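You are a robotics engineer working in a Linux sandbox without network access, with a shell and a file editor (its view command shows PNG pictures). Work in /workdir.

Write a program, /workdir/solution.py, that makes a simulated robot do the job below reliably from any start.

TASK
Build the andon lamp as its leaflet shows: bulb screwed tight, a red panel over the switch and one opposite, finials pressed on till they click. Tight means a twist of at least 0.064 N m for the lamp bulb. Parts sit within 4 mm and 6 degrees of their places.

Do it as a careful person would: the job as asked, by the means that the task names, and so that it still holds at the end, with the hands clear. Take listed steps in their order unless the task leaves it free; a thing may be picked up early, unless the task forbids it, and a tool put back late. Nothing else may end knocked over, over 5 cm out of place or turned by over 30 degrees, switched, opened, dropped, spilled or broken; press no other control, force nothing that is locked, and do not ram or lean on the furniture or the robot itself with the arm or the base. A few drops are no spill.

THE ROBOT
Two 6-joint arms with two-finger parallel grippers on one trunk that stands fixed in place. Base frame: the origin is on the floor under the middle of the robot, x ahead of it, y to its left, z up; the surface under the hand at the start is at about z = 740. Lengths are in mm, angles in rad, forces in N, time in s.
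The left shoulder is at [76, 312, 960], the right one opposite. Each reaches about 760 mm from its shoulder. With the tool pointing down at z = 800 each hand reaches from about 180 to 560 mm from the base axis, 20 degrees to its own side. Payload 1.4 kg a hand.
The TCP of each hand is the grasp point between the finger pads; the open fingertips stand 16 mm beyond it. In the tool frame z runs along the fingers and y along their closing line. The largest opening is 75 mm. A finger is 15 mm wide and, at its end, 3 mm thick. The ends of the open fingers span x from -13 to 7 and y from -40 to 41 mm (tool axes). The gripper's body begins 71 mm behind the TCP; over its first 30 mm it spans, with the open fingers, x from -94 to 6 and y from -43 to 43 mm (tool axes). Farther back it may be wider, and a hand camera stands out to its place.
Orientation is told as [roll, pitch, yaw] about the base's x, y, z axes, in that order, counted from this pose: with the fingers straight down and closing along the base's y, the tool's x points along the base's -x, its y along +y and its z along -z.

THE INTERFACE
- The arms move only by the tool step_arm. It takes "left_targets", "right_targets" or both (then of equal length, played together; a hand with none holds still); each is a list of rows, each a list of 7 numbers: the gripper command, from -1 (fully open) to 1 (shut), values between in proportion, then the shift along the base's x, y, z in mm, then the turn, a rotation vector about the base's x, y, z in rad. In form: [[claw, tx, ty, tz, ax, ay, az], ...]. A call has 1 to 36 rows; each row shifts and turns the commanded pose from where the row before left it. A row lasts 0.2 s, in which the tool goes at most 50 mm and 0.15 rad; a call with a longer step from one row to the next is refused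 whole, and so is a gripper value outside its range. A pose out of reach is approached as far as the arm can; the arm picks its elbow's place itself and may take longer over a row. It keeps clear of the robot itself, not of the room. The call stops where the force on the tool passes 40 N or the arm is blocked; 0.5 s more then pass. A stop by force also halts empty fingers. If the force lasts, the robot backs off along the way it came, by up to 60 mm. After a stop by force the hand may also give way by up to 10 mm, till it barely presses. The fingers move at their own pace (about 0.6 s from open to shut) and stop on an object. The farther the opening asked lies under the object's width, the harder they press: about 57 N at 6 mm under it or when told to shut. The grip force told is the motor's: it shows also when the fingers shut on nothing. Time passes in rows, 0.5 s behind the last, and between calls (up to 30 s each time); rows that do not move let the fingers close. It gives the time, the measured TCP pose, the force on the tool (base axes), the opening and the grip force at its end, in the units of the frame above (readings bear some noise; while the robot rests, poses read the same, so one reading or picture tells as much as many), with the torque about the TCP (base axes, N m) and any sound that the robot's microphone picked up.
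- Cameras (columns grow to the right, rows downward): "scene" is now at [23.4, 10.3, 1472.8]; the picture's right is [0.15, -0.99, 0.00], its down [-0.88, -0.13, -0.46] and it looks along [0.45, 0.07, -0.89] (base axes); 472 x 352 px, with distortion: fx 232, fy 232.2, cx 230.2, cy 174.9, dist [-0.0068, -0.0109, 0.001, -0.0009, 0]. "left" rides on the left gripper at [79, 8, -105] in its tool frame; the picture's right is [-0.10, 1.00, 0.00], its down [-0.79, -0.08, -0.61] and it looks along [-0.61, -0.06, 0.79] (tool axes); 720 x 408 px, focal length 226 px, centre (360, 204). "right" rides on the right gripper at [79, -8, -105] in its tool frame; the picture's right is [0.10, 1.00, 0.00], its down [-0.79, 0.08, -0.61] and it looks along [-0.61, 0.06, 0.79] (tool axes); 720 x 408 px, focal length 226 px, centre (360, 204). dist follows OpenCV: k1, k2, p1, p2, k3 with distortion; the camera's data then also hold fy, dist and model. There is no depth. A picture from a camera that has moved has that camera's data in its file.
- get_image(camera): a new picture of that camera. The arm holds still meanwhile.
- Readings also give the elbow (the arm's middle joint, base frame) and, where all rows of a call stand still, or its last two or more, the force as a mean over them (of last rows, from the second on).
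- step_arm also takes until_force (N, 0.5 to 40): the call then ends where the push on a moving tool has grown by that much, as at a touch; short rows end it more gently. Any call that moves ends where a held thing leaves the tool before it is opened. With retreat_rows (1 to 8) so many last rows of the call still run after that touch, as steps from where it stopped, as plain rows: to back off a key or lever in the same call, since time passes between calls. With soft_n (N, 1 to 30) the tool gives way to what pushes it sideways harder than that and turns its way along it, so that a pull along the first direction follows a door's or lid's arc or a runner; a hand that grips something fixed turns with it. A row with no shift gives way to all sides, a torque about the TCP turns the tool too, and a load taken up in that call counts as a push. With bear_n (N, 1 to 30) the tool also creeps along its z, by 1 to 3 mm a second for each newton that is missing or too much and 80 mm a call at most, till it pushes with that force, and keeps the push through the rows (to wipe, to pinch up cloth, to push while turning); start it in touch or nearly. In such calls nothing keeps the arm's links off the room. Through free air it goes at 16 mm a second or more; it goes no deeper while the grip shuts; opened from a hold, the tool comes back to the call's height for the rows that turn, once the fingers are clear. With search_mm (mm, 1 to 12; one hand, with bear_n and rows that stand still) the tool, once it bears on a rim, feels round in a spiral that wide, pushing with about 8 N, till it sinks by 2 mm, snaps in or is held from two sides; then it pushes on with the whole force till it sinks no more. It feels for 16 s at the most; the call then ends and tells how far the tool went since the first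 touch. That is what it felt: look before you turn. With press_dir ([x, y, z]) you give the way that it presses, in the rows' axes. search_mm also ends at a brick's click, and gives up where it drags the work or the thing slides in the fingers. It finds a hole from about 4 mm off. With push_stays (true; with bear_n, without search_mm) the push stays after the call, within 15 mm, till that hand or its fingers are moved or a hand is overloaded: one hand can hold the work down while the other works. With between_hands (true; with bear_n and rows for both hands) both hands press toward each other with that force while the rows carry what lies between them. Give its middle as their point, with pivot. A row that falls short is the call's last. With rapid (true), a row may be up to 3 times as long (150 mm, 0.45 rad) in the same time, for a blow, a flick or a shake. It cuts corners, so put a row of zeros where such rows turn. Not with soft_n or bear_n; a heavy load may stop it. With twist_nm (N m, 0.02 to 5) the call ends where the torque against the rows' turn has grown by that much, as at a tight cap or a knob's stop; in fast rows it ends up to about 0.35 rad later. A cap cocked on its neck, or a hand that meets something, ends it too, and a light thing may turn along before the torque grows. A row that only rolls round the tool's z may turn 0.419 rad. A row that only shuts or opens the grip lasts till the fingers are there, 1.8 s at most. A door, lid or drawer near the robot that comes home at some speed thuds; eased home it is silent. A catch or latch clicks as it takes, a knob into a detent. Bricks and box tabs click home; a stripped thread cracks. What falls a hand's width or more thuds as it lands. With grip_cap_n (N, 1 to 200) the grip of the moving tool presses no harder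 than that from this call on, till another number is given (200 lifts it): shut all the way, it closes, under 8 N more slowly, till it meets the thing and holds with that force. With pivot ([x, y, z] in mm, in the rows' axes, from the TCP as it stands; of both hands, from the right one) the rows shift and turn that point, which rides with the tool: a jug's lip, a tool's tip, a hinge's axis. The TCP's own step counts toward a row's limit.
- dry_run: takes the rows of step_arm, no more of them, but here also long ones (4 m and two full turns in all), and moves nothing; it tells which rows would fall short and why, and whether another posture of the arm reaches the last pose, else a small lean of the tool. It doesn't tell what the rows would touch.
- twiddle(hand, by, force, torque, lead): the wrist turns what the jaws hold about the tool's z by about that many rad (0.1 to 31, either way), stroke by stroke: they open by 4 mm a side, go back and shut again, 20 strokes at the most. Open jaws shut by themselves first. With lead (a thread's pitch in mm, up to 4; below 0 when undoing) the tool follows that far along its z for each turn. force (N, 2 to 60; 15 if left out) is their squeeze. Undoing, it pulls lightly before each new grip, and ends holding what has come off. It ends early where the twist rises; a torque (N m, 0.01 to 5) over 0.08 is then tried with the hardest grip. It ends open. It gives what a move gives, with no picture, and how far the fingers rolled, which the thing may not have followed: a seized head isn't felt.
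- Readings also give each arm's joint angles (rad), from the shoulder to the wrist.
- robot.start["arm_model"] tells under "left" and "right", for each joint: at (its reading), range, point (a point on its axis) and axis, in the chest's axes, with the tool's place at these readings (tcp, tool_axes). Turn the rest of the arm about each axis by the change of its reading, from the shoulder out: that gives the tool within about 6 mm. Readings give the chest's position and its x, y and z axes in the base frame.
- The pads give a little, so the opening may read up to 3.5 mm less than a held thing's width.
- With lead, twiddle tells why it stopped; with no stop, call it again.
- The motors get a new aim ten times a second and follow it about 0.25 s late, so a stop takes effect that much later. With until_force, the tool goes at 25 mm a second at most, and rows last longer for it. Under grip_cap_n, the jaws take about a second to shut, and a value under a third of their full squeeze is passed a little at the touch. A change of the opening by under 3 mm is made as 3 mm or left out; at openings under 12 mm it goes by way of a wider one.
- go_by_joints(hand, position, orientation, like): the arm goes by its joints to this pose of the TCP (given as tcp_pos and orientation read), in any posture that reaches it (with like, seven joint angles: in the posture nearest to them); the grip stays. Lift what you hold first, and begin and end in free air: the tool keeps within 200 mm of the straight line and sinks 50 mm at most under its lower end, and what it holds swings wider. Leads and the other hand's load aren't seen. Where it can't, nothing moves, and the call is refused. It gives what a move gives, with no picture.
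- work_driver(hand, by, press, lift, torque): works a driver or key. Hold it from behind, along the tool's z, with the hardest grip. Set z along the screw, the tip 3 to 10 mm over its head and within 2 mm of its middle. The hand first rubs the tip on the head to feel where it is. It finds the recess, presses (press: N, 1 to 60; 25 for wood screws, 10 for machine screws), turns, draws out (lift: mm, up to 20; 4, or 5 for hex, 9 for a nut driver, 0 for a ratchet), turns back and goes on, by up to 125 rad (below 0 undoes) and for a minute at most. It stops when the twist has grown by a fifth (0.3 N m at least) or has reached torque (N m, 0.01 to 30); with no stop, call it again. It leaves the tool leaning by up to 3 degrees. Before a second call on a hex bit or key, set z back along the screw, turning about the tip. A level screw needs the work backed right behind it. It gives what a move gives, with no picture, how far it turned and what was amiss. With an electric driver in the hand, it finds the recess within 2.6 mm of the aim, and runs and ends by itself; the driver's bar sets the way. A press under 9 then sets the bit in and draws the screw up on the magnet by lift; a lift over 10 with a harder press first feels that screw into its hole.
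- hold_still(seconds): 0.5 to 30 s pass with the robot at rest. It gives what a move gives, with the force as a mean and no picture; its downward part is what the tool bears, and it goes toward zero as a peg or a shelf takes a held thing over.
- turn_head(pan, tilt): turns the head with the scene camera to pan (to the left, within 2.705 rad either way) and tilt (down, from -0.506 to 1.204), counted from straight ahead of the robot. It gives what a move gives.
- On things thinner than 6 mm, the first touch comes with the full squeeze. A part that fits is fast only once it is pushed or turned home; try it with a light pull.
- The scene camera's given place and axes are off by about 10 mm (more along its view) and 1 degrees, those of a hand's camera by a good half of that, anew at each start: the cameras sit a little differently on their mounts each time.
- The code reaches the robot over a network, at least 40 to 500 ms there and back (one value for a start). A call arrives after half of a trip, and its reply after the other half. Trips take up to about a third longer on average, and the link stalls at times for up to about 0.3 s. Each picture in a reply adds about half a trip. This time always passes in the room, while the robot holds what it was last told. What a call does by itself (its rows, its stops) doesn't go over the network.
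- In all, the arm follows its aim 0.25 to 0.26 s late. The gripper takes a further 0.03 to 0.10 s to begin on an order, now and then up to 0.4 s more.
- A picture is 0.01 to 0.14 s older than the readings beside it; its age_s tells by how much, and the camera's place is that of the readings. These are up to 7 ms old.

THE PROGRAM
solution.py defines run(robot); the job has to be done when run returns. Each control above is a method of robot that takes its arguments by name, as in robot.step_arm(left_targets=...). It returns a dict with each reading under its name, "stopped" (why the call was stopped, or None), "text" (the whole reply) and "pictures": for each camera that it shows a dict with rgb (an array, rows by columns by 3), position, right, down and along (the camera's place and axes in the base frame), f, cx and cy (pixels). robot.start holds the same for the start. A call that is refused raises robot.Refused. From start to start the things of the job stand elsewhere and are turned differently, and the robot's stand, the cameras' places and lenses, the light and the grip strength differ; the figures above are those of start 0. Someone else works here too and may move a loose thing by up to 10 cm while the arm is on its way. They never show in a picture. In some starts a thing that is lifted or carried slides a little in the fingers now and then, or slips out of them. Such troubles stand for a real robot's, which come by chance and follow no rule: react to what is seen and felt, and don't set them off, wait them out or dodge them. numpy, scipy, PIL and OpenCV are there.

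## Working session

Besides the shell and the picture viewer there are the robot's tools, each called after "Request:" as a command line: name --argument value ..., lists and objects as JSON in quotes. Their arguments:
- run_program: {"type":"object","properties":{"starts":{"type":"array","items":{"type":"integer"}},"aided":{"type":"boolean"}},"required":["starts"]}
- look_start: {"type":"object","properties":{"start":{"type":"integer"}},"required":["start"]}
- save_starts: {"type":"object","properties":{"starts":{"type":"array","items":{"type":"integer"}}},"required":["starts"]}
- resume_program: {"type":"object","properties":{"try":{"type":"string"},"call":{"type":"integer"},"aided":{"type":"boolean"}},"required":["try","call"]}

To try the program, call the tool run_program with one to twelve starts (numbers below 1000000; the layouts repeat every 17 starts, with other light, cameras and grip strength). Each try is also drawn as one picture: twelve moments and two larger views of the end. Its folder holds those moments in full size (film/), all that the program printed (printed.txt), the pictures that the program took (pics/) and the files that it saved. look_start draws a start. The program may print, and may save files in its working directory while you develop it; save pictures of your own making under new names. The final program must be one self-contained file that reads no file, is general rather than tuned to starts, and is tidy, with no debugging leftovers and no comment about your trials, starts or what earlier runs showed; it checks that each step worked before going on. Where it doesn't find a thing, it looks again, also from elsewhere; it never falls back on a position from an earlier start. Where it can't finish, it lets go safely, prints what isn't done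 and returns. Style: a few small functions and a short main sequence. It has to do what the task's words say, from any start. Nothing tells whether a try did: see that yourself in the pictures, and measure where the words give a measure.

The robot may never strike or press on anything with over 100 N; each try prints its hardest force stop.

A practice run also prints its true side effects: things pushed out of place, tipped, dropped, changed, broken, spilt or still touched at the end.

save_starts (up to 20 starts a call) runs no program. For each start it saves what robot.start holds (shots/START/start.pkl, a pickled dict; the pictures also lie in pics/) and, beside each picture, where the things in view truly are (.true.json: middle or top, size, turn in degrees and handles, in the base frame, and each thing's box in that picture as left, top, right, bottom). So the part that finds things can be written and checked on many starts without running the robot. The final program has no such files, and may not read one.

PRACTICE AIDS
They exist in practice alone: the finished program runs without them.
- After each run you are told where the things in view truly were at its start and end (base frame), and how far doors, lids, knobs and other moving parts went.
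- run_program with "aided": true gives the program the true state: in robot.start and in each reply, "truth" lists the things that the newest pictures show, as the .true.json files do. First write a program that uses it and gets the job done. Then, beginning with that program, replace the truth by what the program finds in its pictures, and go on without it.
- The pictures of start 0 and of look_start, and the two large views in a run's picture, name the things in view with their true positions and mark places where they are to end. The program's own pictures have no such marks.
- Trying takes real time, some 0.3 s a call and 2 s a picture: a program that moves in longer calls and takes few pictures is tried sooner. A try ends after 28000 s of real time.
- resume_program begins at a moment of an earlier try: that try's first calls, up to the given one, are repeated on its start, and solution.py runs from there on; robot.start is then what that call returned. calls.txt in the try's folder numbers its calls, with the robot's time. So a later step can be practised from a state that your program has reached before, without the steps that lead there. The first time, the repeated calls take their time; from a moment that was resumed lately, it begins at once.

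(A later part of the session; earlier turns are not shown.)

```bash
cd /workdir
cat > kin.py <<'E'
import numpy as np
from scipy.spatial.transform import Rotation as Rot
R0=np.diag([-1.,1,-1])
def rpy2R(o): return Rot.from_euler('xyz',o).as_matrix()@R0
def R2rpy(R): return Rot.from_matrix(R@R0).as_euler('xyz')
def rv(v): return Rot.from_rotvec(v).as_matrix()
def lg(R): return Rot.from_matrix(R).as_rotvec()
def ray(p,u,v):
    return np.array(p['along'])+np.array(p['right'])*(u-p['cx'])/p['f']+np.array(p['down'])*(v-p['cy'])/p['f']
def hit(p,u,v,z):
    d=ray(p,u,v); o=np.array(p['position']); return o+d*(z-o[2])/d[2]
E
python3 -c "
from kin import *
import json
p=json.load(open('shots/0/pics/000_scene.json'))
f=lambda x,y:(80+x/5,20+y/5)
for n,(x,y),z in [('leafBL',(582,503),745),('leafBR',(1110,525),745),('matFL',(270,540),751),('matNL',(103,933),751),('matNR',(1503,1122),751),('matFR',(1437,657),751),('bFL',(720,618),783),('bFR',(922,636),783),('bNL',(690,790),783),('bNR',(905,815),783)]:
    print(n,hit(p,*f(x,y),z).round())
print(hit(p,*f(557,72),1000),hit(p,*f(1190,90),1000))
"
cat > solution.py <<'E'
import numpy as np
from scipy.spatial.transform import Rotation as Rot
R0=np.diag([-1.,1,-1])
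def rpy2R(o): return Rot.from_euler('xyz',o).as_matrix()@R0
def lg(R): return Rot.from_matrix(R).as_rotvec()
def run(robot):
    st=[robot.start]
    def go(h,p,o,g=-1):
        s=st[0]
        d=np.array(p)-s[h+'_tcp_pos']; w=lg(rpy2R(o)@rpy2R(s[h+'_orientation']).T)
        n=int(max(np.linalg.norm(d)/35,np.linalg.norm(w)/.12))+1
        r=robot.step_arm(**{h+'_targets':[[g,*(d/n),*(w/n)]]*n})
        st[0]=r
        print('GO',h,p,o,'->',r[h+'_tcp_pos'],r[h+'_orientation'],r[h+'_ft_force'],r['stopped'],list(r['pictures']),r['time'])
        return r
    def pic(c):
        r=robot.get_image(camera=c); print('pic',c,list(r.keys())); return r
    r=go('left',[330,400,1030],[0,0,0]); print(r['text'])
    r=pic('left'); print(r['text'])
    go('right',[450,-100,1050],[0,-.6,0.3]); pic('right')
    go('right',[640,20,1080],[0,-1.1,0.2]); pic('right')
    go('right',[660,120,1080],[0,-1.1,0.2]); pic('right')
    go('right',[660,-40,1080],[0,-1.1,0.1]); pic('right')
    go('right',[640,-20,980],[0,-1.1,0.1]); pic('right')
    go('right',[640,120,980],[0,-1.1,0.2]); pic('right')
    go('right',[500,60,1000],[0,-.3,0.2]); pic('right')
    go('right',[440,60,900],[0,0,0.]); pic('right')
    go('right',[440,60,850],[0,0,0.]); pic('right')
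    go('right',[330,60,830],[0,0,0.]); pic('right')
    go('right',[330,-100,900],[0,0,0.]); pic('right')
    go('right',[440,-200,880],[0,0,0.]); pic('right')
    go('right',[300,-200,830],[0,0,0.]); pic('right')
    go('right',[300,-300,980],[0,0,0.]); pic('scene')
E
```

```text
leafBL [613. 235. 745.]
leafBR [ 653. -184.  745.]
matFL [537. 466. 751.]
matNL [211. 466. 751.]
matNR [ 222. -421.  751.]
matFR [ 559. -421.  751.]
bFL [494. 103. 783.]
bFR [500. -42. 783.]
bNL [355. 100. 783.]
bNR [358. -42. 783.]
[ 761.42491496  249.95719718 1000.        ] [ 803.6155696  -164.90535553 1000.        ]
```

```bash
cd /workdir; sed -i 's/\[640,20,1080\]/[620,20,1080]/; s/\[660,120,1080\]/[640,120,1080]/; s/\[660,-40,1080\]/[650,-60,1080]/; s/\[640,-20,980\]/[630,-40,960]/; s/\[640,120,980\]/[620,120,960]/' solution.py
```

```text
(no output)
```

Request:
run_program --starts '[0]' --aided true

```text
start 0: the program ran to its end; ended at 29 s after 30 calls; force stops 0; side effects: none; picture: runs/003_start0/film.png
truly, at the start (base frame, mm): battery pack middle [257.0, -17.0, 759.0], turned 159.0 degrees; bulb holder middle [248.0, -198.0, 766.0], turned -104.0 degrees; lamp post middle [515.0, -120.0, 839.0], turned -90.0 degrees; red lamp panel middle [283.0, 220.0, 813.0], turned -90.0 degrees; plain rail middle [390.0, 325.0, 756.0], turned 0.0 degrees; lamp post middle [515.0, -180.0, 839.0], turned -90.0 degrees; cream lamp panel middle [353.0, 220.0, 813.0], turned -90.0 degrees; plain rail middle [390.0, 370.0, 756.0], turned 0.0 degrees; lamp post middle [515.0, -240.0, 839.0], turned -90.0 degrees; red lamp panel middle [423.0, 220.0, 813.0], turned -90.0 degrees; lipped rail middle [483.0, 474.0, 762.0], turned -82.0 degrees; lamp post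 middle [515.0, -300.0, 839.0], turned -90.0 degrees; cream lamp panel middle [493.0, 220.0, 813.0], turned -90.0 degrees; lipped rail middle [382.0, 495.0, 762.0], turned 36.0 degrees; lamp bulb middle [459.0, -310.0, 767.0], turned 30.0 degrees; brass finial middle [452.0, -57.0, 760.0], turned -174.0 degrees
truly, at the end (base frame, mm): battery pack middle [257.0, -17.0, 759.0], turned 159.0 degrees; bulb holder middle [248.0, -198.0, 766.0], turned -104.0 degrees; lamp post middle [515.0, -120.0, 839.0], turned -90.0 degrees; red lamp panel middle [283.0, 220.0, 813.0], turned -90.0 degrees; plain rail middle [390.0, 325.0, 756.0], turned 0.0 degrees; lamp post middle [515.0, -180.0, 839.0], turned -90.0 degrees; cream lamp panel middle [353.0, 220.0, 813.0], turned -90.0 degrees; plain rail middle [390.0, 370.0, 756.0], turned 0.0 degrees; lamp post middle [515.0, -240.0, 839.0], turned -90.0 degrees; red lamp panel middle [423.0, 220.0, 813.0], turned -90.0 degrees; lipped rail middle [483.0, 474.0, 762.0], turned -82.0 degrees; lamp post middle [515.0, -300.0, 839.0], turned -90.0 degrees; cream lamp panel middle [493.0, 220.0, 813.0], turned -90.0 degrees; lipped rail middle [382.0, 495.0, 762.0], turned 36.0 degrees; lamp bulb middle [462.0, -312.0, 767.0], turned -31.0 degrees; brass finial middle [452.0, -57.0, 760.0], turned -174.0 degrees
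ures']
taken
GO right [450, -100, 1050] [0, -0.6, 0.3] -> [442.2, -98.3, 1047.6] [0.007, -0.587, 0.298] [-2.6, -1.0, -2.0] None [] 3.8
pic right ['stopped', 'text', 'taken', 'truth', 'pictures']
GO right [620, 20, 1080] [0, -1.1, 0.2] -> [622.9, 13.4, 1087.8] [0.023, -1.115, 0.174] [-3.2, -1.7, 0.2] None [] 6.3
pic right ['stopped', 'text', 'taken', 'truth', 'pictures']
GO right [640, 120, 1080] [0, -1.1, 0.2] -> [623.0, 15.3, 1087.9] [0.025, -1.117, 0.175] [-2.0, -0.9, -0.3] None [] 7.6
pic right ['stopped', 'text', 'taken', 'truth', 'pictures']
GO right [650, -60, 1080] [0, -1.1, 0.1] -> [649.0, -58.4, 1060.3] [-0.04, -1.065, 0.132] [7.5, 4.2, 2.6] None [] 9.3
pic right ['stopped', 'text', 'taken', 'truth', 'pictures']
GO right [630, -40, 960] [0, -1.1, 0.1] -> [631.4, -42.6, 959.3] [-0.017, -1.094, 0.124] [5.8, 3.5, 1.7] None [] 11.1
pic right ['stopped', 'text', 'taken', 'truth', 'pictures']
GO right [620, 120, 960] [0, -1.1, 0.2] -> [620.1, 110.6, 981.4] [0.051, -1.15, 0.15] [0.0, 0.5, -0.4] None [] 13.2
pic right ['stopped', 'text', 'taken', 'truth', 'pictures']
GO right [500, 60, 1000] [0, -0.3, 0.2] -> [615.7, 107.1, 965.9] [0.007, -1.104, 0.187] [-2.2, -2.5, -0.5] None [] 14.5
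pic right ['stopped', 'text', 'taken', 'truth', 'pictures']
GO right [440, 60, 900] [0, 0, 0.0] -> [606.8, 102.1, 968.6] [0.014, -1.063, 0.166] [-1.5, -1.6, -0.2] None [] 15.9
pic right ['stopped', 'text', 'taken', 'truth', 'pictures']
GO right [440, 60, 850] [0, 0, 0.0] -> [593.7, 96.8, 952.3] [0.018, -0.977, 0.154] [-2.6, -1.1, -0.8] None [] 17.2
pic right ['stopped', 'text', 'taken', 'truth', 'pictures']
GO right [330, 60, 830] [0, 0, 0.0] -> [331.4, 63.2, 829.9] [-0.003, -0.012, -0.005] [4.9, 5.5, -0.4] None [] 20.1
pic right ['stopped', 'text', 'taken', 'truth', 'pictures']
GO right [330, -100, 900] [0, 0, 0.0] -> [329.4, -97.6, 901.5] [0.002, -0.007, -0.009] [3.0, 2.8, 0.5] None [] 22.4
pic right ['stopped', 'text', 'taken', 'truth', 'pictures']
GO right [440, -200, 880] [0, 0, 0.0] -> [438.2, -200.1, 886.8] [-0.003, -0.005, -0.002] [-5.2, 0.0, -1.5] None [] 24.5
pic right ['stopped', 'text', 'taken', 'truth', 'pictures']
GO right [300, -200, 830] [0, 0, 0.0] -> [299.4, -206.1, 828.6] [-0.002, 0.023, 0.009] [3.8, 0.3, -0.9] None [] 26.6
pic right ['stopped', 'text', 'taken', 'truth', 'pictures']
GO right [300, -300, 980] [0, 0, 0.0] -> [299.1, -296.7, 973.5] [0.0, 0.009, -0.005] [-1.7, 0.6, -3.1] None [] 29.0
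pic scene ['stopped', 'text', 'taken', 'truth', 'pictures']
```

```bash
cd /workdir; ls runs/003_start0 runs/003_start0/pics; head -c 3000 runs/003_start0/printed.txt; head -20 runs/003_start0/calls.txt | cut -c1-250
```

```text
runs/003_start0:
calls.txt
film
film.png
pics
printed.txt
solution.py

runs/003_start0/pics:
000_left.json
000_left.png
000_right.json
000_right.png
000_scene.json
000_scene.png
002_left.json
002_left.png
004_right.json
004_right.png
007_right.json
007_right.png
009_right.json
009_right.png
011_right.json
011_right.png
013_right.json
013_right.png
016_right.json
016_right.png
018_right.json
018_right.png
020_right.json
020_right.png
023_right.json
023_right.png
025_right.json
025_right.png
028_right.json
028_right.png
030_right.json
030_right.png
032_right.json
032_right.png
035_scene.json
035_scene.png
GO left [330, 400, 1030] [0, 0, 0] -> [327.2, 400.4, 1028.6] [0.005, -0.006, -0.002] [-5.1, 0.0, -3.2] None [] 1.5
time: 1.5
left_tcp_pos: [327.2, 400.4, 1028.6]
left_orientation: [0.005, -0.006, -0.002]
left_ft_force: [-5.1, 0.0, -3.2]
left_torque: [0.06, -0.05, -0.01]
left_grip_width: 75.1
left_gripper_force: 0.1
left_joint angles: [-0.311, 0.222, 0.0, 1.384, 1.529, 1.574, -0.311]
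left_elbow: [133.9, 324.0, 1217.9]
right_tcp_pos: [305.3, -135.8, 980.1]
right_orientation: [0.014, -0.005, 0.002]
right_ft_force: [0.1, -0.3, 0.3]
right_torque: [0.01, 0.02, 0.0]
right_grip_width: 75.1
right_gripper_force: 0.0
right_joint angles: [0.511, 0.22, 0.0, 1.58, 1.33, 1.562, 0.51]
right_elbow: [128.0, -262.1, 1218.0]
left joints allow a turn about the tool's z of: [1.745, 0.0]
chest position: [-0.0, 0.1, 960.0]
chest axes: [[1.0, 0.0, 0.0], [0.0, 1.0, 0.0], [0.0, 0.0, 1.0]]
head pan, tilt: [0.147, 1.098]
pic left ['stopped', 'text', 'taken', 'truth', 'pictures']
taken
GO right [450, -100, 1050] [0, -0.6, 0.3] -> [442.2, -98.3, 1047.6] [0.007, -0.587, 0.298] [-2.6, -1.0, -2.0] None [] 3.8
pic right ['stopped', 'text', 'taken', 'truth', 'pictures']
GO right [620, 20, 1080] [0, -1.1, 0.2] -> [622.9, 13.4, 1087.8] [0.023, -1.115, 0.174] [-3.2, -1.7, 0.2] None [] 6.3
pic right ['stopped', 'text', 'taken', 'truth', 'pictures']
GO right [640, 120, 1080] [0, -1.1, 0.2] -> [623.0, 15.3, 1087.9] [0.025, -1.117, 0.175] [-2.0, -0.9, -0.3] None [] 7.6
pic right ['stopped', 'text', 'taken', 'truth', 'pictures']
GO right [650, -60, 1080] [0, -1.1, 0.1] -> [649.0, -58.4, 1060.3] [-0.04, -1.065, 0.132] [7.5, 4.2, 2.6] None [] 9.3
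pic right ['stopped', 'text', 'taken', 'truth', 'pictures']
GO right [630, -40, 960] [0, -1.1, 0.1] -> [631.4, -42.6, 959.3] [-0.017, -1.094, 0.124] [5.8, 3.5, 1.7] None [] 11.1
pic right ['stopped', 'text', 'taken', 'truth', 'pictures']
GO right [620, 120, 960] [0, -1.1, 0.2] -> [620.1, 110.6, 981.4] [0.051, -1.15, 0.15] [0.0, 0.5, -0.4] None [] 13.2
pic right ['stopped', 'text', 'taken', 'truth', 'pictures']
GO right [500, 60, 1000] [0, -0.3, 0.2] -> [615.7, 107.1, 965.9] [0.007, -1.104, 0.187] [-2.2, -2.5, -0.5] None [] 14.5
pic right ['stopped', 'text', 'taken', 'truth', 'pictures']
GO right [440, 60, 900] [0, 0, 0.0] -> [606.8, 102.1, 968.6] [0.014, -1.063, 0.166] [-1.5, -1.6, -0.2] None [] 15.9
pic right ['stopped', 'text', 'taken', 'truth', 'pictures']
GO right [440, 60, 850] [0, 0, 0.0] -> [593.7, 96.8, 952.3] [0.018, -0.977, 0.154] [-2.6, -1.1, -0.8] None [] 17.2
pic right ['stopped', 'text', 'taken', 'truth', 'pictures']
GO right [330, 60, 830] [0, 0, 0.0] -> [331.4, 63.2, 829.9] [-0.003, -0.012, -0.005] [4.9, 5.5, -0.4] None [] 20.1
pic right ['stopped', 'text', 'taken', 'truth', 'pictures']
GO right [330, -100, 900] [0, 0, 0.0] -> [329.4, -97.6, 901.5] [0.002, -0.007, -0.009] [3.0, 2.8, 0.5] None [] 22.4
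pic right ['stopped', 'text', 'taken', 'truth', 'pictures']
GO right [440, -200, 880] [0, 0, 0.0] -> [438.2, -200.1, 886.8] [-0.003, -01 1.5 s step_arm
2 1.7 s get_image
3 3.8 s step_arm
4 4.0 s get_image
5 6.3 s step_arm
6 6.5 s get_image
7 7.6 s step_arm
8 7.9 s get_image
9 9.3 s step_arm
10 9.6 s get_image
11 11.1 s step_arm
12 11.3 s get_image
13 13.2 s step_arm
14 13.5 s get_image
15 14.5 s step_arm
16 14.8 s get_image
17 15.9 s step_arm
18 16.1 s get_image
19 17.2 s step_arm
20 17.4 s get_image
```

```bash
cd /workdir; cat > mont.py <<'E'
import sys
from PIL import Image, ImageDraw
def mont(files,out,cols=2,scale=1.0,rot=False,crop=None):
    ims=[]
    for f in files:
        im=Image.open(f).convert('RGB')
        if crop: im=im.crop(crop)
        if rot: im=im.rotate(180)
        if scale!=1: im=im.resize((int(im.width*scale),int(im.height*scale)),Image.LANCZOS)
        ImageDraw.Draw(im).text((3,3),f.split('/')[-1],fill=(0,255,255))
        ims.append(im)
    w=max(i.width for i in ims);h=max(i.height for i in ims)
    W=Image.new('RGB',(w*cols,h*((len(ims)+cols-1)//cols)))
    for k,i in enumerate(ims): W.paste(i,((k%cols)*w,(k//cols)*h))
    W.save(out)
if __name__=='__main__':
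    import argparse
    a=argparse.ArgumentParser(); a.add_argument('f',nargs='+'); a.add_argument('-c',type=int,default=2); a.add_argument('-s',type=float,default=1); a.add_argument('-r',action='store_true'); a.add_argument('-o',default='v/a.png'); a.add_argument('-k',type=int,nargs=4)
    a=a.parse_args(); mont(a.f,a.o,a.c,a.s,a.r,a.k)
E
python3 mont.py runs/003_start0/pics/0{07,11,13,16,23,25}_right.png -r
```

```text
(no output)
```

View /workdir/v/a.png

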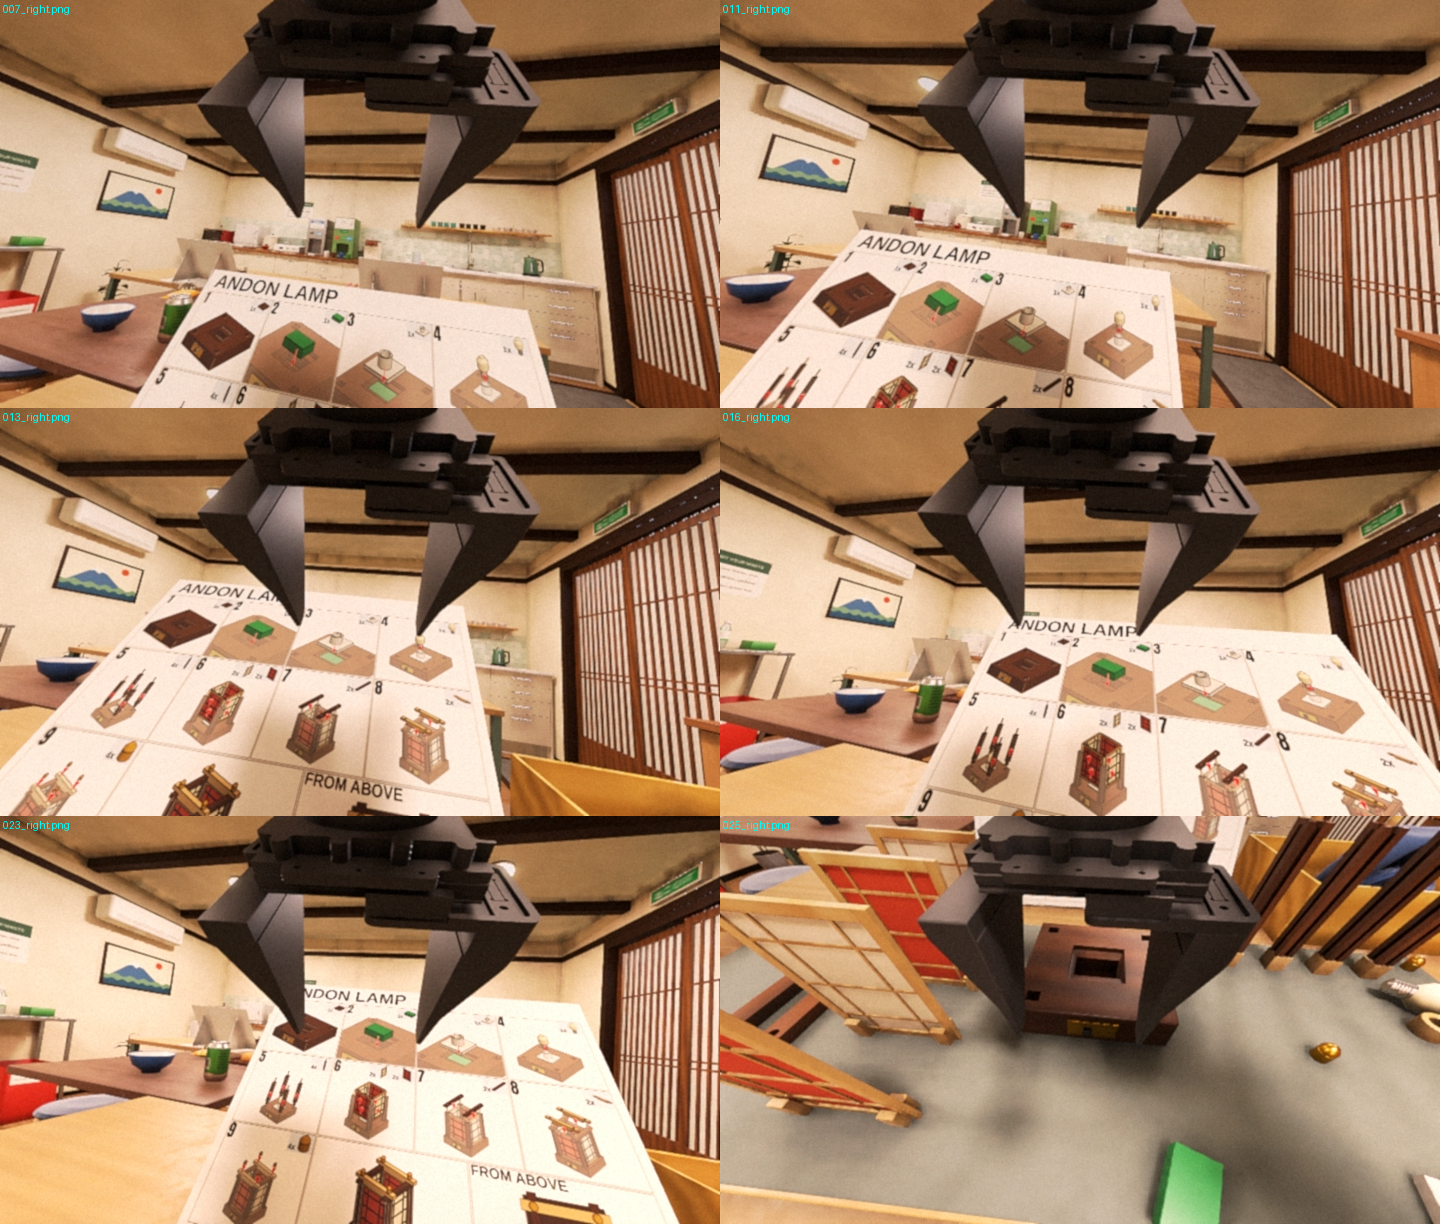

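```bash
cd /workdir; python3 -c "
from PIL import Image
a=Image.open('runs/003_start0/pics/016_right.png').rotate(180).crop((220,200,720,408)).resize((1750,728),Image.BICUBIC)
b=Image.open('runs/003_start0/pics/023_right.png').rotate(180).crop((200,240,700,408)).resize((1750,588),Image.BICUBIC)
W=Image.new('RGB',(1750,1316)); W.paste(a,(0,0)); W.paste(b,(0,728)); W.save('v/a.png')"; python3 mont.py runs/003_start0/pics/0{28,30,32}_right.png runs/003_start0/pics/002_left.png -r -o v/b.png -s 1.25
```

```text
(no output)
```

View /workdir/v/a.png

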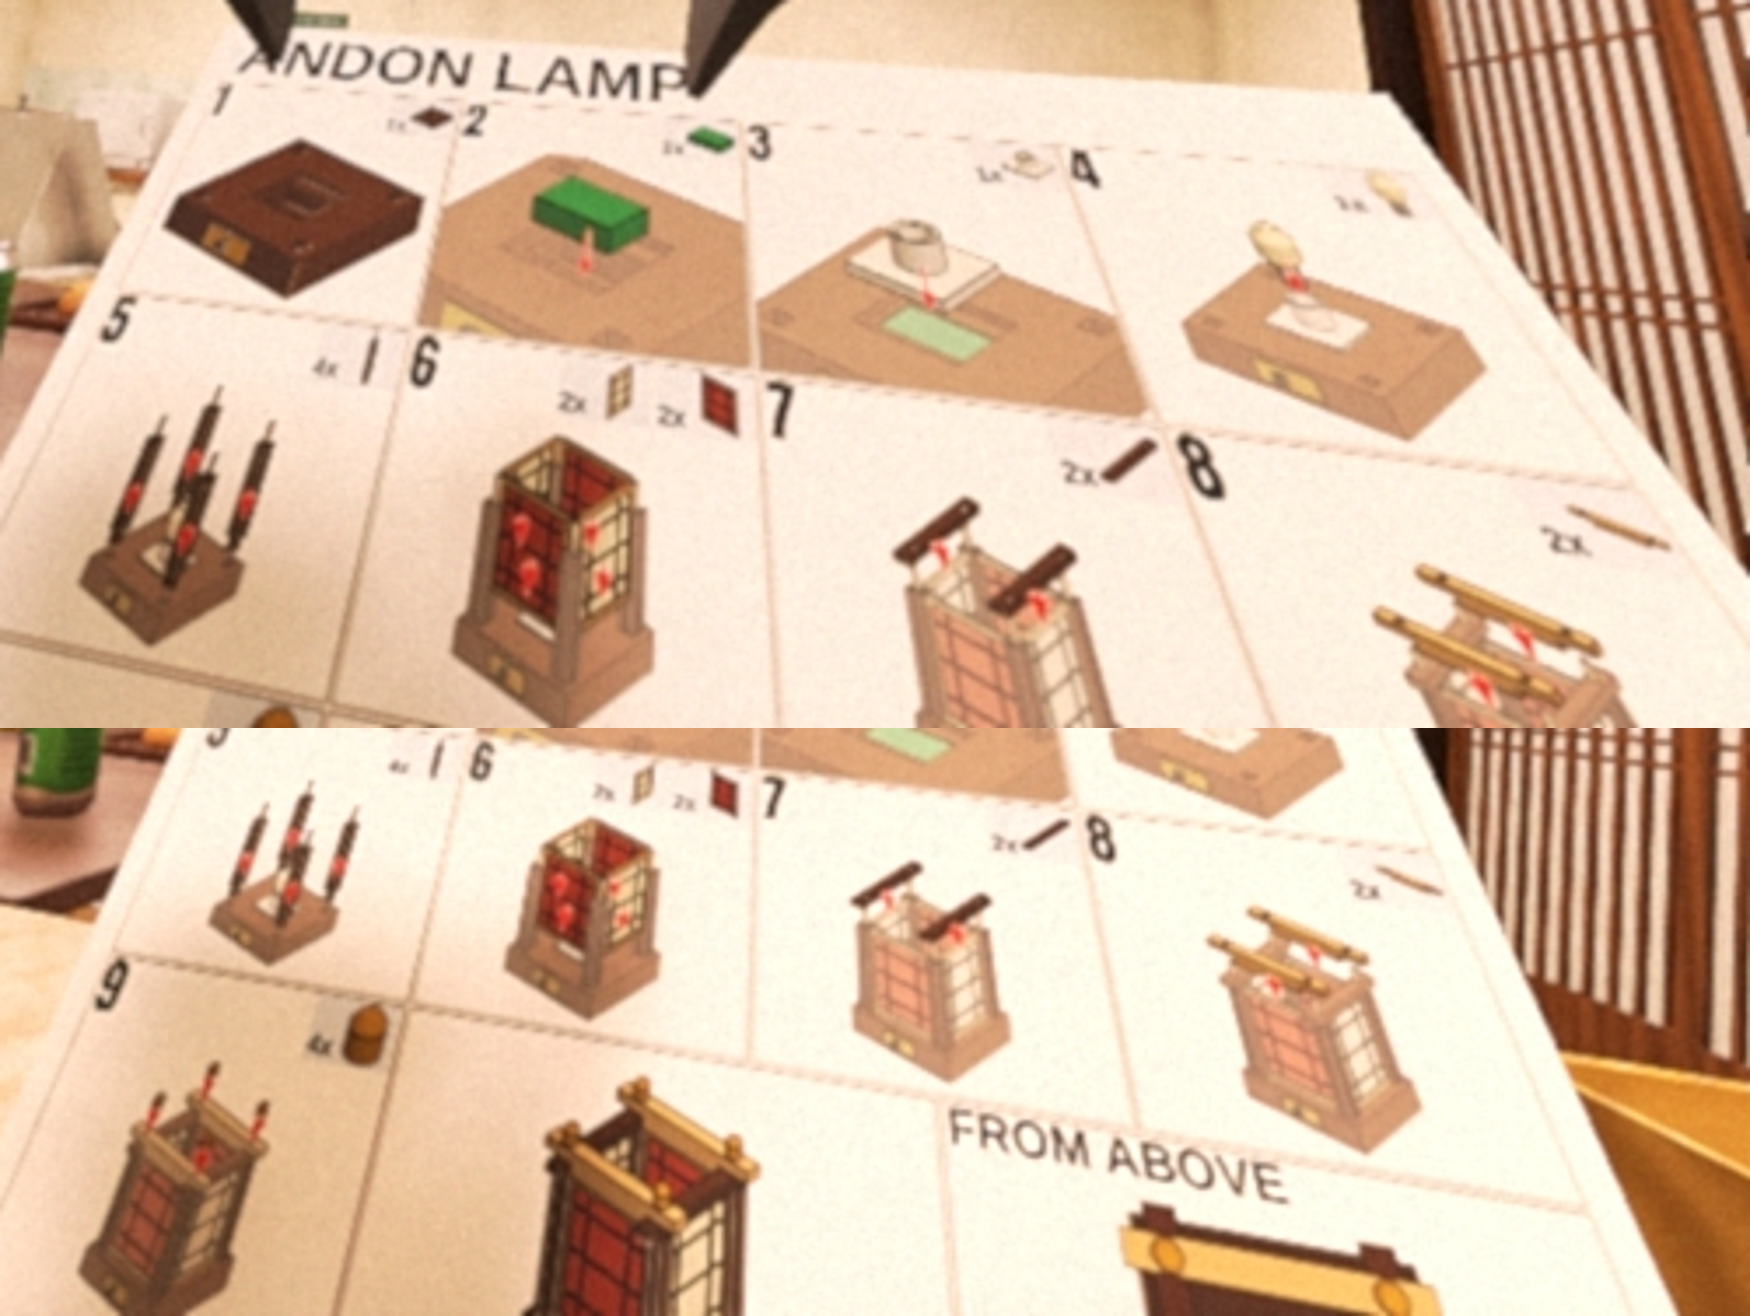

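View /workdir/v/b.png

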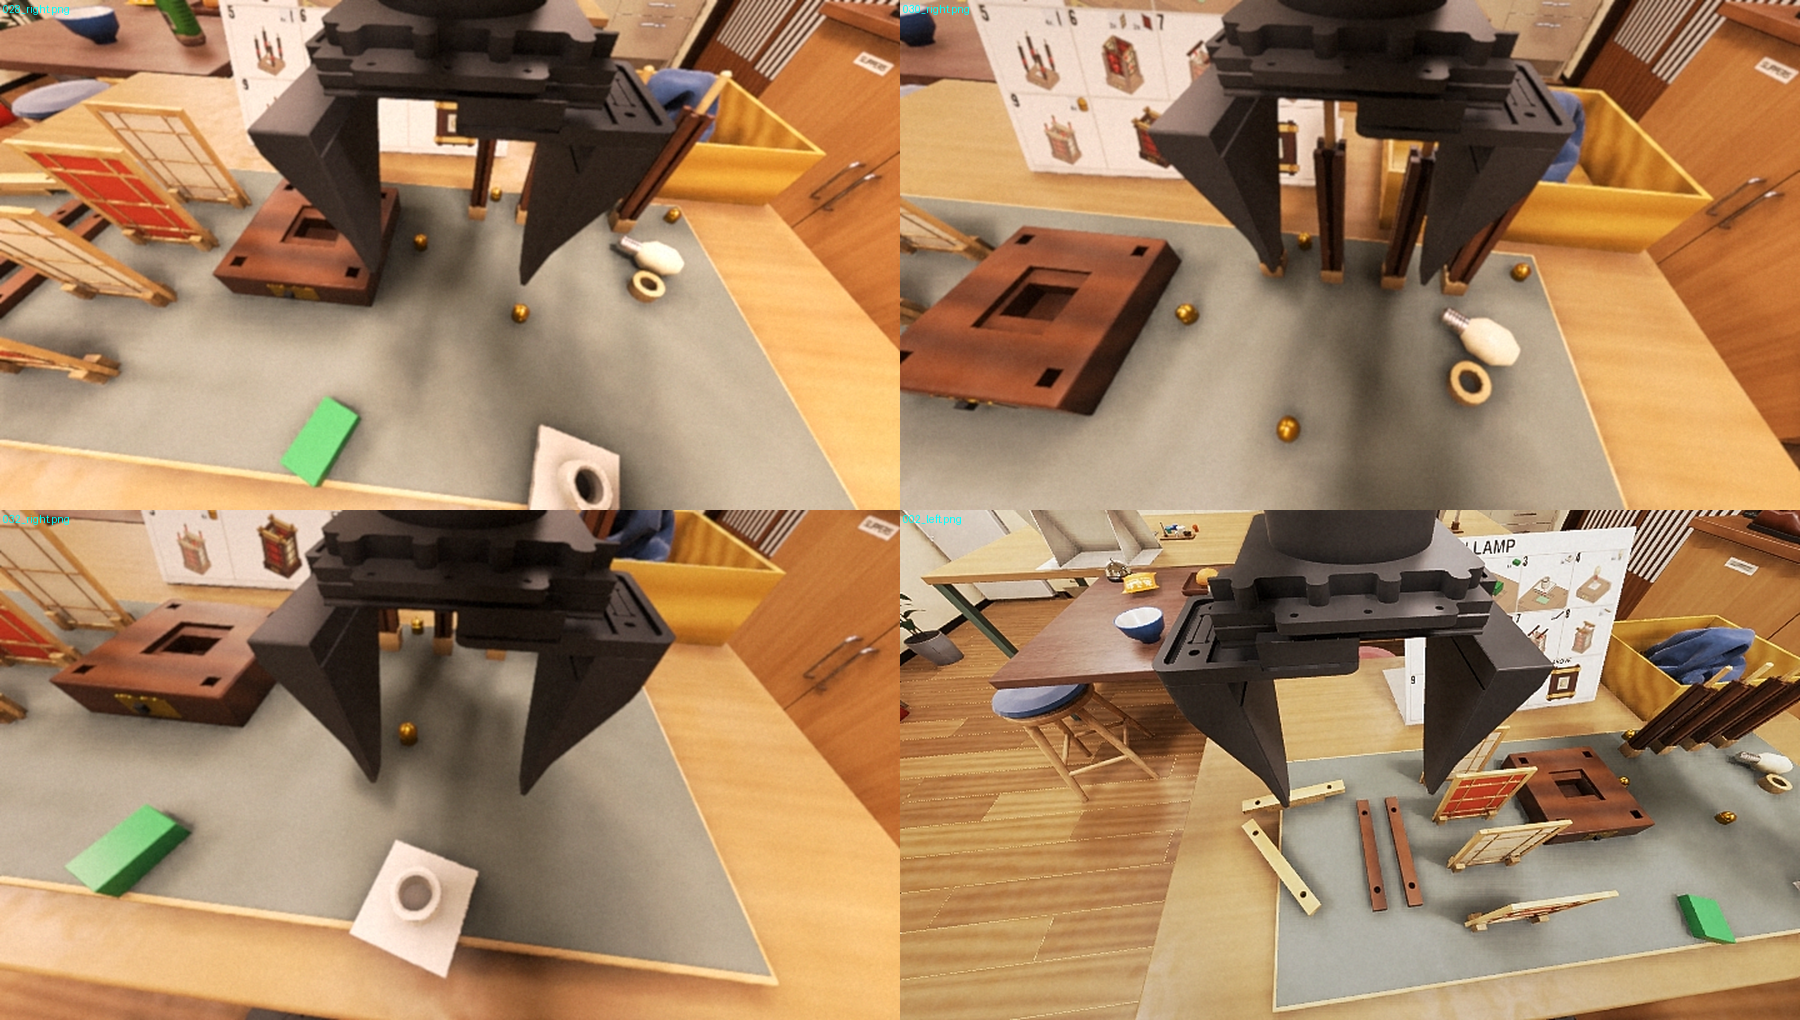

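```bash
cd /workdir
python3 -c "
from kin import *
import pickle
np.set_printoptions(precision=3,suppress=True)
for s in (0,5):
  st=pickle.load(open(f'shots/{s}/start.pkl','rb'))
  for h in ('left','right'):
    m=st['arm_model'][h]
    q0=np.array([0,0,0,np.pi/2,np.pi/2,np.pi/2,0])
    P=np.array(m['point']);A=np.array(m['axis']);T=np.array(m['tcp']);R=np.array(m['tool_axes']).T
    for j in range(7):
        if j==2: continue
        Q=rv(A[j]/np.linalg.norm(A[j])*(q0[j]-m['at'][j]))
        P[j+1:]=(P[j+1:]-P[j])@Q.T+P[j]; A[j+1:]=A[j+1:]@Q.T; T=Q@(T-P[j])+P[j]; R=Q@R
    print(h,np.c_[P,A][[0,1,3,4,5,6]].round(2).tolist(),T,R.round(4).tolist())
"
```

```text
left [[60.0, 300.0, -40.9, 0.0, 0.0, -1.0], [80.02, 299.96, 0.0, -0.0, 1.0, 0.0], [79.96, 300.03, 264.04, -0.0, 1.0, 0.0], [324.99, 299.96, 324.01, -0.0, 1.0, 0.0], [364.48, 300.03, 250.05, 1.0, -0.0, 0.0], [324.97, 299.96, 214.7, -0.0, -0.0, 1.0]] [281.036 299.98   83.718] [[-1.0, -0.0, 0.0002], [0.0, 1.0, 0.0], [-0.0001, 0.0, -1.0]]
right [[60.0, -300.0, -40.9, 0.0, 0.0, 1.0], [79.97, -299.99, 0.0, -0.0, 1.0, 0.0], [79.96, -300.0, 263.99, -0.0, 1.0, 0.0], [325.0, -299.91, 324.03, -0.0, 1.0, 0.0], [364.48, -300.01, 249.97, -1.0, -0.0, -0.0], [325.0, -300.03, 214.72, 0.0, -0.0, -1.0]] [ 280.976 -300.003   83.752] [[-1.0, 0.0001, 0.0001], [0.0001, 1.0, -0.0001], [-0.0, -0.0, -1.0]]
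left [[60.0, 300.0, -40.9, 0.0, 0.0, -1.0], [80.0, 299.94, -0.0, -0.0, 1.0, 0.0], [80.02, 299.99, 263.97, -0.0, 1.0, 0.0], [325.0, 299.98, 324.03, -0.0, 1.0, 0.0], [364.49, 299.95, 250.05, 1.0, 0.0, -0.0], [324.96, 300.02, 214.72, -0.0, -0.0, 1.0]] [280.946 299.982  83.67 ] [[-1.0, -0.0, 0.0], [-0.0001, 1.0, 0.0], [0.0, -0.0, -1.0]]
right [[60.0, -300.0, -40.9, 0.0, 0.0, 1.0], [80.02, -299.97, -0.0, 0.0, 1.0, 0.0], [80.04, -300.01, 263.98, 0.0, 1.0, -0.0], [325.0, -299.99, 324.01, 0.0, 1.0, -0.0], [364.53, -300.06, 249.94, -1.0, -0.0, 0.0], [325.03, -300.04, 214.71, 0.0, -0.0, -1.0]] [ 281.028 -300.051   83.735] [[-1.0, 0.0001, 0.0], [0.0, 1.0, -0.0001], [0.0, -0.0001, -1.0]]
```

```bash
cd /workdir; cat >> kin.py <<'E'
LO=np.array([-2.583,-1.536,0.035,-1.536,0.035,-2.059]); HI=np.array([3.019,2.059,3.054,1.536,3.107,2.059])
SIDE={'left':1,'right':-1}
def Rx(a): return rv([a,0,0])
def Ry(a): return rv([0,a,0])
def Rz(a): return rv([0,0,a])
def fk(h,q):
    s=SIDE[h]; A=Rz(-s*q[0]); p=np.array([60,300.*s,960])+A@[20,0,0]
    A=A@Ry(q[1]); p=p+A@[0,0,264]; A=A@Ry(q[2]-np.pi/2); p=p+A@[245,0,60]
    A=A@Ry(q[3]-np.pi/2); p=p+A@[0,0,-74]; A=A@Rx(s*(q[4]-np.pi/2))@Rz(s*q[5])@R0
    return p+A@[44,0,166.3],A
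def ik(h,p,R):
    s=SIDE[h]; W=p-R@[44,0,166.3]-[60,300*s,960]; az=np.arctan2(W[1],W[0])
    th,a,b=Rot.from_matrix(Rz(-az)@R@R0).as_euler('YXZ')
    r=np.hypot(W[0],W[1])-20+74*np.sin(th); z=W[2]+74*np.cos(th); L2=252.24
    D=np.hypot(r,z); c=(D*D-264**2-L2**2)/(2*264*L2); be=np.arccos(np.clip(c,-1,1))
    q2=np.arctan2(r,z)-np.arctan2(L2*np.sin(be),264+L2*np.cos(be)); q3=be+.2402
    q=np.array([-s*az,q2,q3,th-q2-q3+np.pi,s*a+np.pi/2,s*b])
    return q,min((q-LO).min(),(HI-q).min(),(516.2-D)/100)
def q6(r,h): q=r[h+'_joint angles']; return np.array(q[:2]+q[3:])
E
cat > ex.py <<'E'
import pickle,numpy as np
from kin import *
np.set_printoptions(precision=3,suppress=True,linewidth=200)
class X:
    def __init__(s,robot):
        s.r=robot; s.st=robot.start; s.log=[]; s.g={'left':-1,'right':-1}
    def pose(s,h): return np.array(s.st[h+'_tcp_pos']),rpy2R(s.st[h+'_orientation'])
    def step(s,h,rows,**k):
        s.st=s.r.step_arm(**{h+'_targets':[list(map(float,r)) for r in rows]},**k); return s.st
    def extra(s): return [l for l in s.st['text'].split('\n') if not l.startswith(('time','left_','right_','chest','head')) and 'joints allow' not in l]
    def go(s,h,p,R,v=35,**k):
        if np.shape(R)==(3,): R=rpy2R(R)
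        p=np.array(p,float); p0,Ra=s.pose(h); d=p-p0; w=lg(R@Ra.T)
        n=int(max(np.linalg.norm(d)/v,np.linalg.norm(w)/.12))+1
        m=min(ik(h,p0+d*t,rv(w*t)@Ra)[1] for t in np.linspace(.1,1,10))
        if m<0: print('SKIP',h,p,R2rpy(R),m); return False
        r=s.step(h,[[s.g[h],*(d/n),*(w/n)]]*n,**k)
        print('GO',h,p,R2rpy(R),'m%.2f'%m,'err',s.pose(h)[0]-p,lg(s.pose(h)[1]@R.T),r[h+'_ft_force'],r['stopped'],s.extra())
        return True
    def grip(s,h,g,**k):
        s.g[h]=g; r=s.step(h,[[g,0,0,0,0,0,0]],**k); print('GRIP',h,g,r[h+'_grip_width'],r[h+'_gripper_force'],s.extra())
    def pic(s,c,tag=''):
        r=s.r.get_image(camera=c); p=dict(r['pictures'][c]); p['cam']=c; p['st']={k:v for k,v in s.st.items() if k!='pictures'}; p['truth']=r.get('truth'); p['tag']=tag
        s.log.append(p); print('PIC',len(s.log)-1,c,tag); return p
    def save(s): pickle.dump(s.log,open('log.pkl','wb'))
E
cat > solution.py <<'E'
import sys; sys.path.insert(0,'/workdir')
from ex import *
import os,time
def run(robot):
    x=X(robot); print(os.getcwd(),os.cpu_count())
    h='right'
    x.go('left',[260,450,1000],[0,0,0]); x.go(h,[330,-150,950],[0,0,0])
    for d in ([0,0,0],)*2+([.5,0,0],)*8+([-.5,0,0],)*10+([0,0,1],)*6+([0,0,-1],)*8+([0,1,0],)*5+([0,-1,0],)*8:
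        r=x.step(h,[[-1,*d,0,0,0]]); print(d,r['time'],r[h+'_tcp_pos'],r[h+'_orientation'],r[h+'_ft_force'],(fk(h,q6(r,h))[0]-r[h+'_tcp_pos']).round(1))
    for p,o in [([380,-60,900],[0,0,.5]),([430,0,860],[0,0,.6]),([450,40,830],[0,-.15,.6]),([420,30,830],[0.3,0,1.3]),([370,40,810],[0,-.4,.3]),([330,30,800],[0,-.7,0.2]),([420,-60,820],[0,-.3,1.4]),
      ([420,-120,900],[0,-.4,0]),([460,-180,840],[0,-.8,0]),([460,-180,900],[0,-.8,0]),([450,-230,800],[0,-.6,0]),([470,-200,980],[0,-.2,0]),([500,-210,960],[0,-.1,-.6]),([440,-280,810],[0,-.1,-.6]),([450,-300,810],[0,0,.6]),([300,-250,830],[0,0,0]),([240,-200,810],[0,0,.4]),([260,-180,810],[0,-.5,1.2]),([300,-300,950],[0,0,0])]:
        if x.go(h,p,o): x.pic(h)
    x.go(h,[260,-450,980],[0,0,0]); x.pic('scene')
    h='left'
    for p,o in [([380,420,900],[0,0,0]),([400,400,820],[0,0,0]),([400,480,810],[0,-.2,.5]),([350,480,800],[0,-.5,1.3]),([430,470,790],[0,-.6,0.1]),([350,400,800],[0,-.5,-.3]),([350,400,950],[0,0,-1]),([350,240,930],[0,0,-1.57]),([280,220,930],[0,0,0]),([400,150,950],[0,0,-1.]),([440,60,900],[0,0,-1.2]),([440,50,830],[0,0,-1.2]),([420,50,930],[0,0,-.3]),([300,300,980],[0,0,0])]:
        if x.go(h,p,o): x.pic(h)
    x.save()
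E
```

```text
(no output)
```

Request:
run_program --starts '[0]' --aided true

```text
start 0: the program ran to its end; ended at 118 s after 107 calls; force stops 1, the hardest at 40 N; side effects: none; picture: runs/004_start0/film.png
truly, at the start (base frame, mm): battery pack middle [257.0, -17.0, 759.0], turned 159.0 degrees; bulb holder middle [248.0, -198.0, 766.0], turned -104.0 degrees; lamp post middle [515.0, -120.0, 839.0], turned -90.0 degrees; red lamp panel middle [283.0, 220.0, 813.0], turned -90.0 degrees; plain rail middle [390.0, 325.0, 756.0], turned 0.0 degrees; lamp post middle [515.0, -180.0, 839.0], turned -90.0 degrees; cream lamp panel middle [353.0, 220.0, 813.0], turned -90.0 degrees; plain rail middle [390.0, 370.0, 756.0], turned 0.0 degrees; lamp post middle [515.0, -240.0, 839.0], turned -90.0 degrees; red lamp panel middle [423.0, 220.0, 813.0], turned -90.0 degrees; lipped rail middle [483.0, 474.0, 762.0], turned -82.0 degrees; lamp post middle [515.0, -300.0, 839.0], turned -90.0 degrees; cream lamp panel middle [493.0, 220.0, 813.0], turned -90.0 degrees; lipped rail middle [382.0, 495.0, 762.0], turned 36.0 degrees; lamp bulb middle [459.0, -310.0, 767.0], turned 30.0 degrees; brass finial middle [452.0, -57.0, 760.0], turned -174.0 degrees
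truly, at the end (base frame, mm): battery pack middle [257.0, -17.0, 759.0], turned 159.0 degrees; bulb holder middle [248.0, -198.0, 766.0], turned -104.0 degrees; lamp post middle [515.0, -120.0, 839.0], turned -90.0 degrees; red lamp panel middle [283.0, 220.0, 813.0], turned -90.0 degrees; plain rail middle [390.0, 325.0, 756.0], turned 0.0 degrees; lamp post middle [515.0, -180.0, 839.0], turned -90.0 degrees; cream lamp panel middle [353.0, 220.0, 813.0], turned -90.0 degrees; plain rail middle [390.0, 370.0, 756.0], turned 0.0 degrees; lamp post middle [515.0, -240.0, 839.0], turned -90.0 degrees; red lamp panel middle [427.0, 220.0, 813.0], turned -90.0 degrees; lipped rail middle [483.0, 474.0, 762.0], turned -82.0 degrees; lamp post middle [515.0, -300.0, 839.0], turned -92.0 degrees; cream lamp panel middle [493.0, 220.0, 813.0], turned -90.0 degrees; lipped rail middle [382.0, 495.0, 762.0], turned 36.0 degrees; lamp bulb middle [462.0, -312.0, 767.0], turned -30.0 degrees; brass finial middle [452.0, -57.0, 760.0], turned -174.0 degrees
6 -0.6] [ 0.007 -0.018  0.018] [-3.0, 1.4, -1.5] None ['stops so far: 1, the hardest at 40 N']
PIC 14 right 
GO right [ 260. -450.  980.] [0. 0. 0.] m0.22 err [ 0.4 -1.8  1.5] [-0.005 -0.005 -0.017] [-1.9, 2.1, -2.4] None ['stops so far: 1, the hardest at 40 N']
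PIC 15 scene 
GO left [380. 420. 900.] [0. 0. 0.] m0.17 err [-3.6  0.2  2.6] [ 0.002  0.007 -0.003] [-3.3, -1.1, -0.7] None ['stops so far: 1, the hardest at 40 N']
PIC 16 left 
GO left [400. 400. 820.] [0. 0. 0.] m0.45 err [5.8 4.2 3.8] [ 0.007 -0.017  0.002] [-0.3, 1.0, 1.2] None ['stops so far: 1, the hardest at 40 N']
PIC 17 left 
GO left [400. 480. 810.] [ 0.  -0.2  0.5] m0.70 err [-3.1 -5.7 -9.4] [-0.018  0.023 -0.013] [1.8, 1.2, -0.1] None ['stops so far: 1, the hardest at 40 N']
PIC 18 left 
GO left [350. 480. 800.] [ 0.  -0.5  1.3] m0.81 err [-0.1  1.1 -1. ] [0.    0.004 0.002] [1.3, 1.4, -1.4] None ['stops so far: 1, the hardest at 40 N']
PIC 19 left 
GO left [430. 470. 790.] [-0.  -0.6  0.1] m0.79 err [ 1.1 -0.3  6.8] [-0.005 -0.029  0.013] [-2.2, -2.1, 0.9] None ['stops so far: 1, the hardest at 40 N']
PIC 20 left 
GO left [350. 400. 800.] [ 0.  -0.5 -0.3] m0.63 err [ 0.9  3.7 -4.5] [0.004 0.012 0.002] [1.8, 0.5, -2.0] None ['stops so far: 1, the hardest at 40 N']
PIC 21 left 
GO left [350. 400. 950.] [ 0.  0. -1.] m0.32 err [-1.2 -3.   1. ] [-0.014 -0.001  0.007] [-4.1, -0.5, -1.6] None ['stops so far: 1, the hardest at 40 N']
PIC 22 left 
GO left [350. 240. 930.] [ 0.    0.   -1.57] m0.33 err [-3.1 -0.6  2.2] [-0.003  0.005 -0.004] [-2.9, 1.5, -0.6] None ['stops so far: 1, the hardest at 40 N']
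PIC 23 left 
GO left [280. 220. 930.] [0. 0. 0.] m0.40 err [ 3.7 -1.1 -2.5] [ 0.005  0.023 -0.021] [3.5, -1.0, -0.4] None ['stops so far: 1, the hardest at 40 N']
PIC 24 left 
GO left [400. 150. 950.] [ 0.  0. -1.] m0.19 err [-1.1  2.7  2.6] [-0.013 -0.018  0.026] [-4.5, 1.9, -1.7] None ['stops so far: 1, the hardest at 40 N']
PIC 25 left 
GO left [440.  60. 900.] [ 0.   0.  -1.2] m0.10 err [ 0.9 -0.4  0.1] [-0.004  0.002  0.001] [-7.7, 4.3, -2.2] None ['stops so far: 1, the hardest at 40 N']
PIC 26 left 
GO left [440.  50. 830.] [ 0.   0.  -1.2] m0.12 err [ 2.3 -1.1  4. ] [-0.005  0.001 -0.011] [2.4, -1.8, 0.0] None ['stops so far: 1, the hardest at 40 N']
PIC 27 left 
SKIP left [420.  50. 930.] [ 0.   0.  -0.3] -0.020634299084631103
GO left [300. 300. 980.] [0. 0. 0.] m0.22 err [ 1.9 -0.8 -8.2] [ 0.003  0.012 -0.016] [1.8, -0.7, 0.0] None ['stops so far: 1, the hardest at 40 N']
PIC 28 left
```

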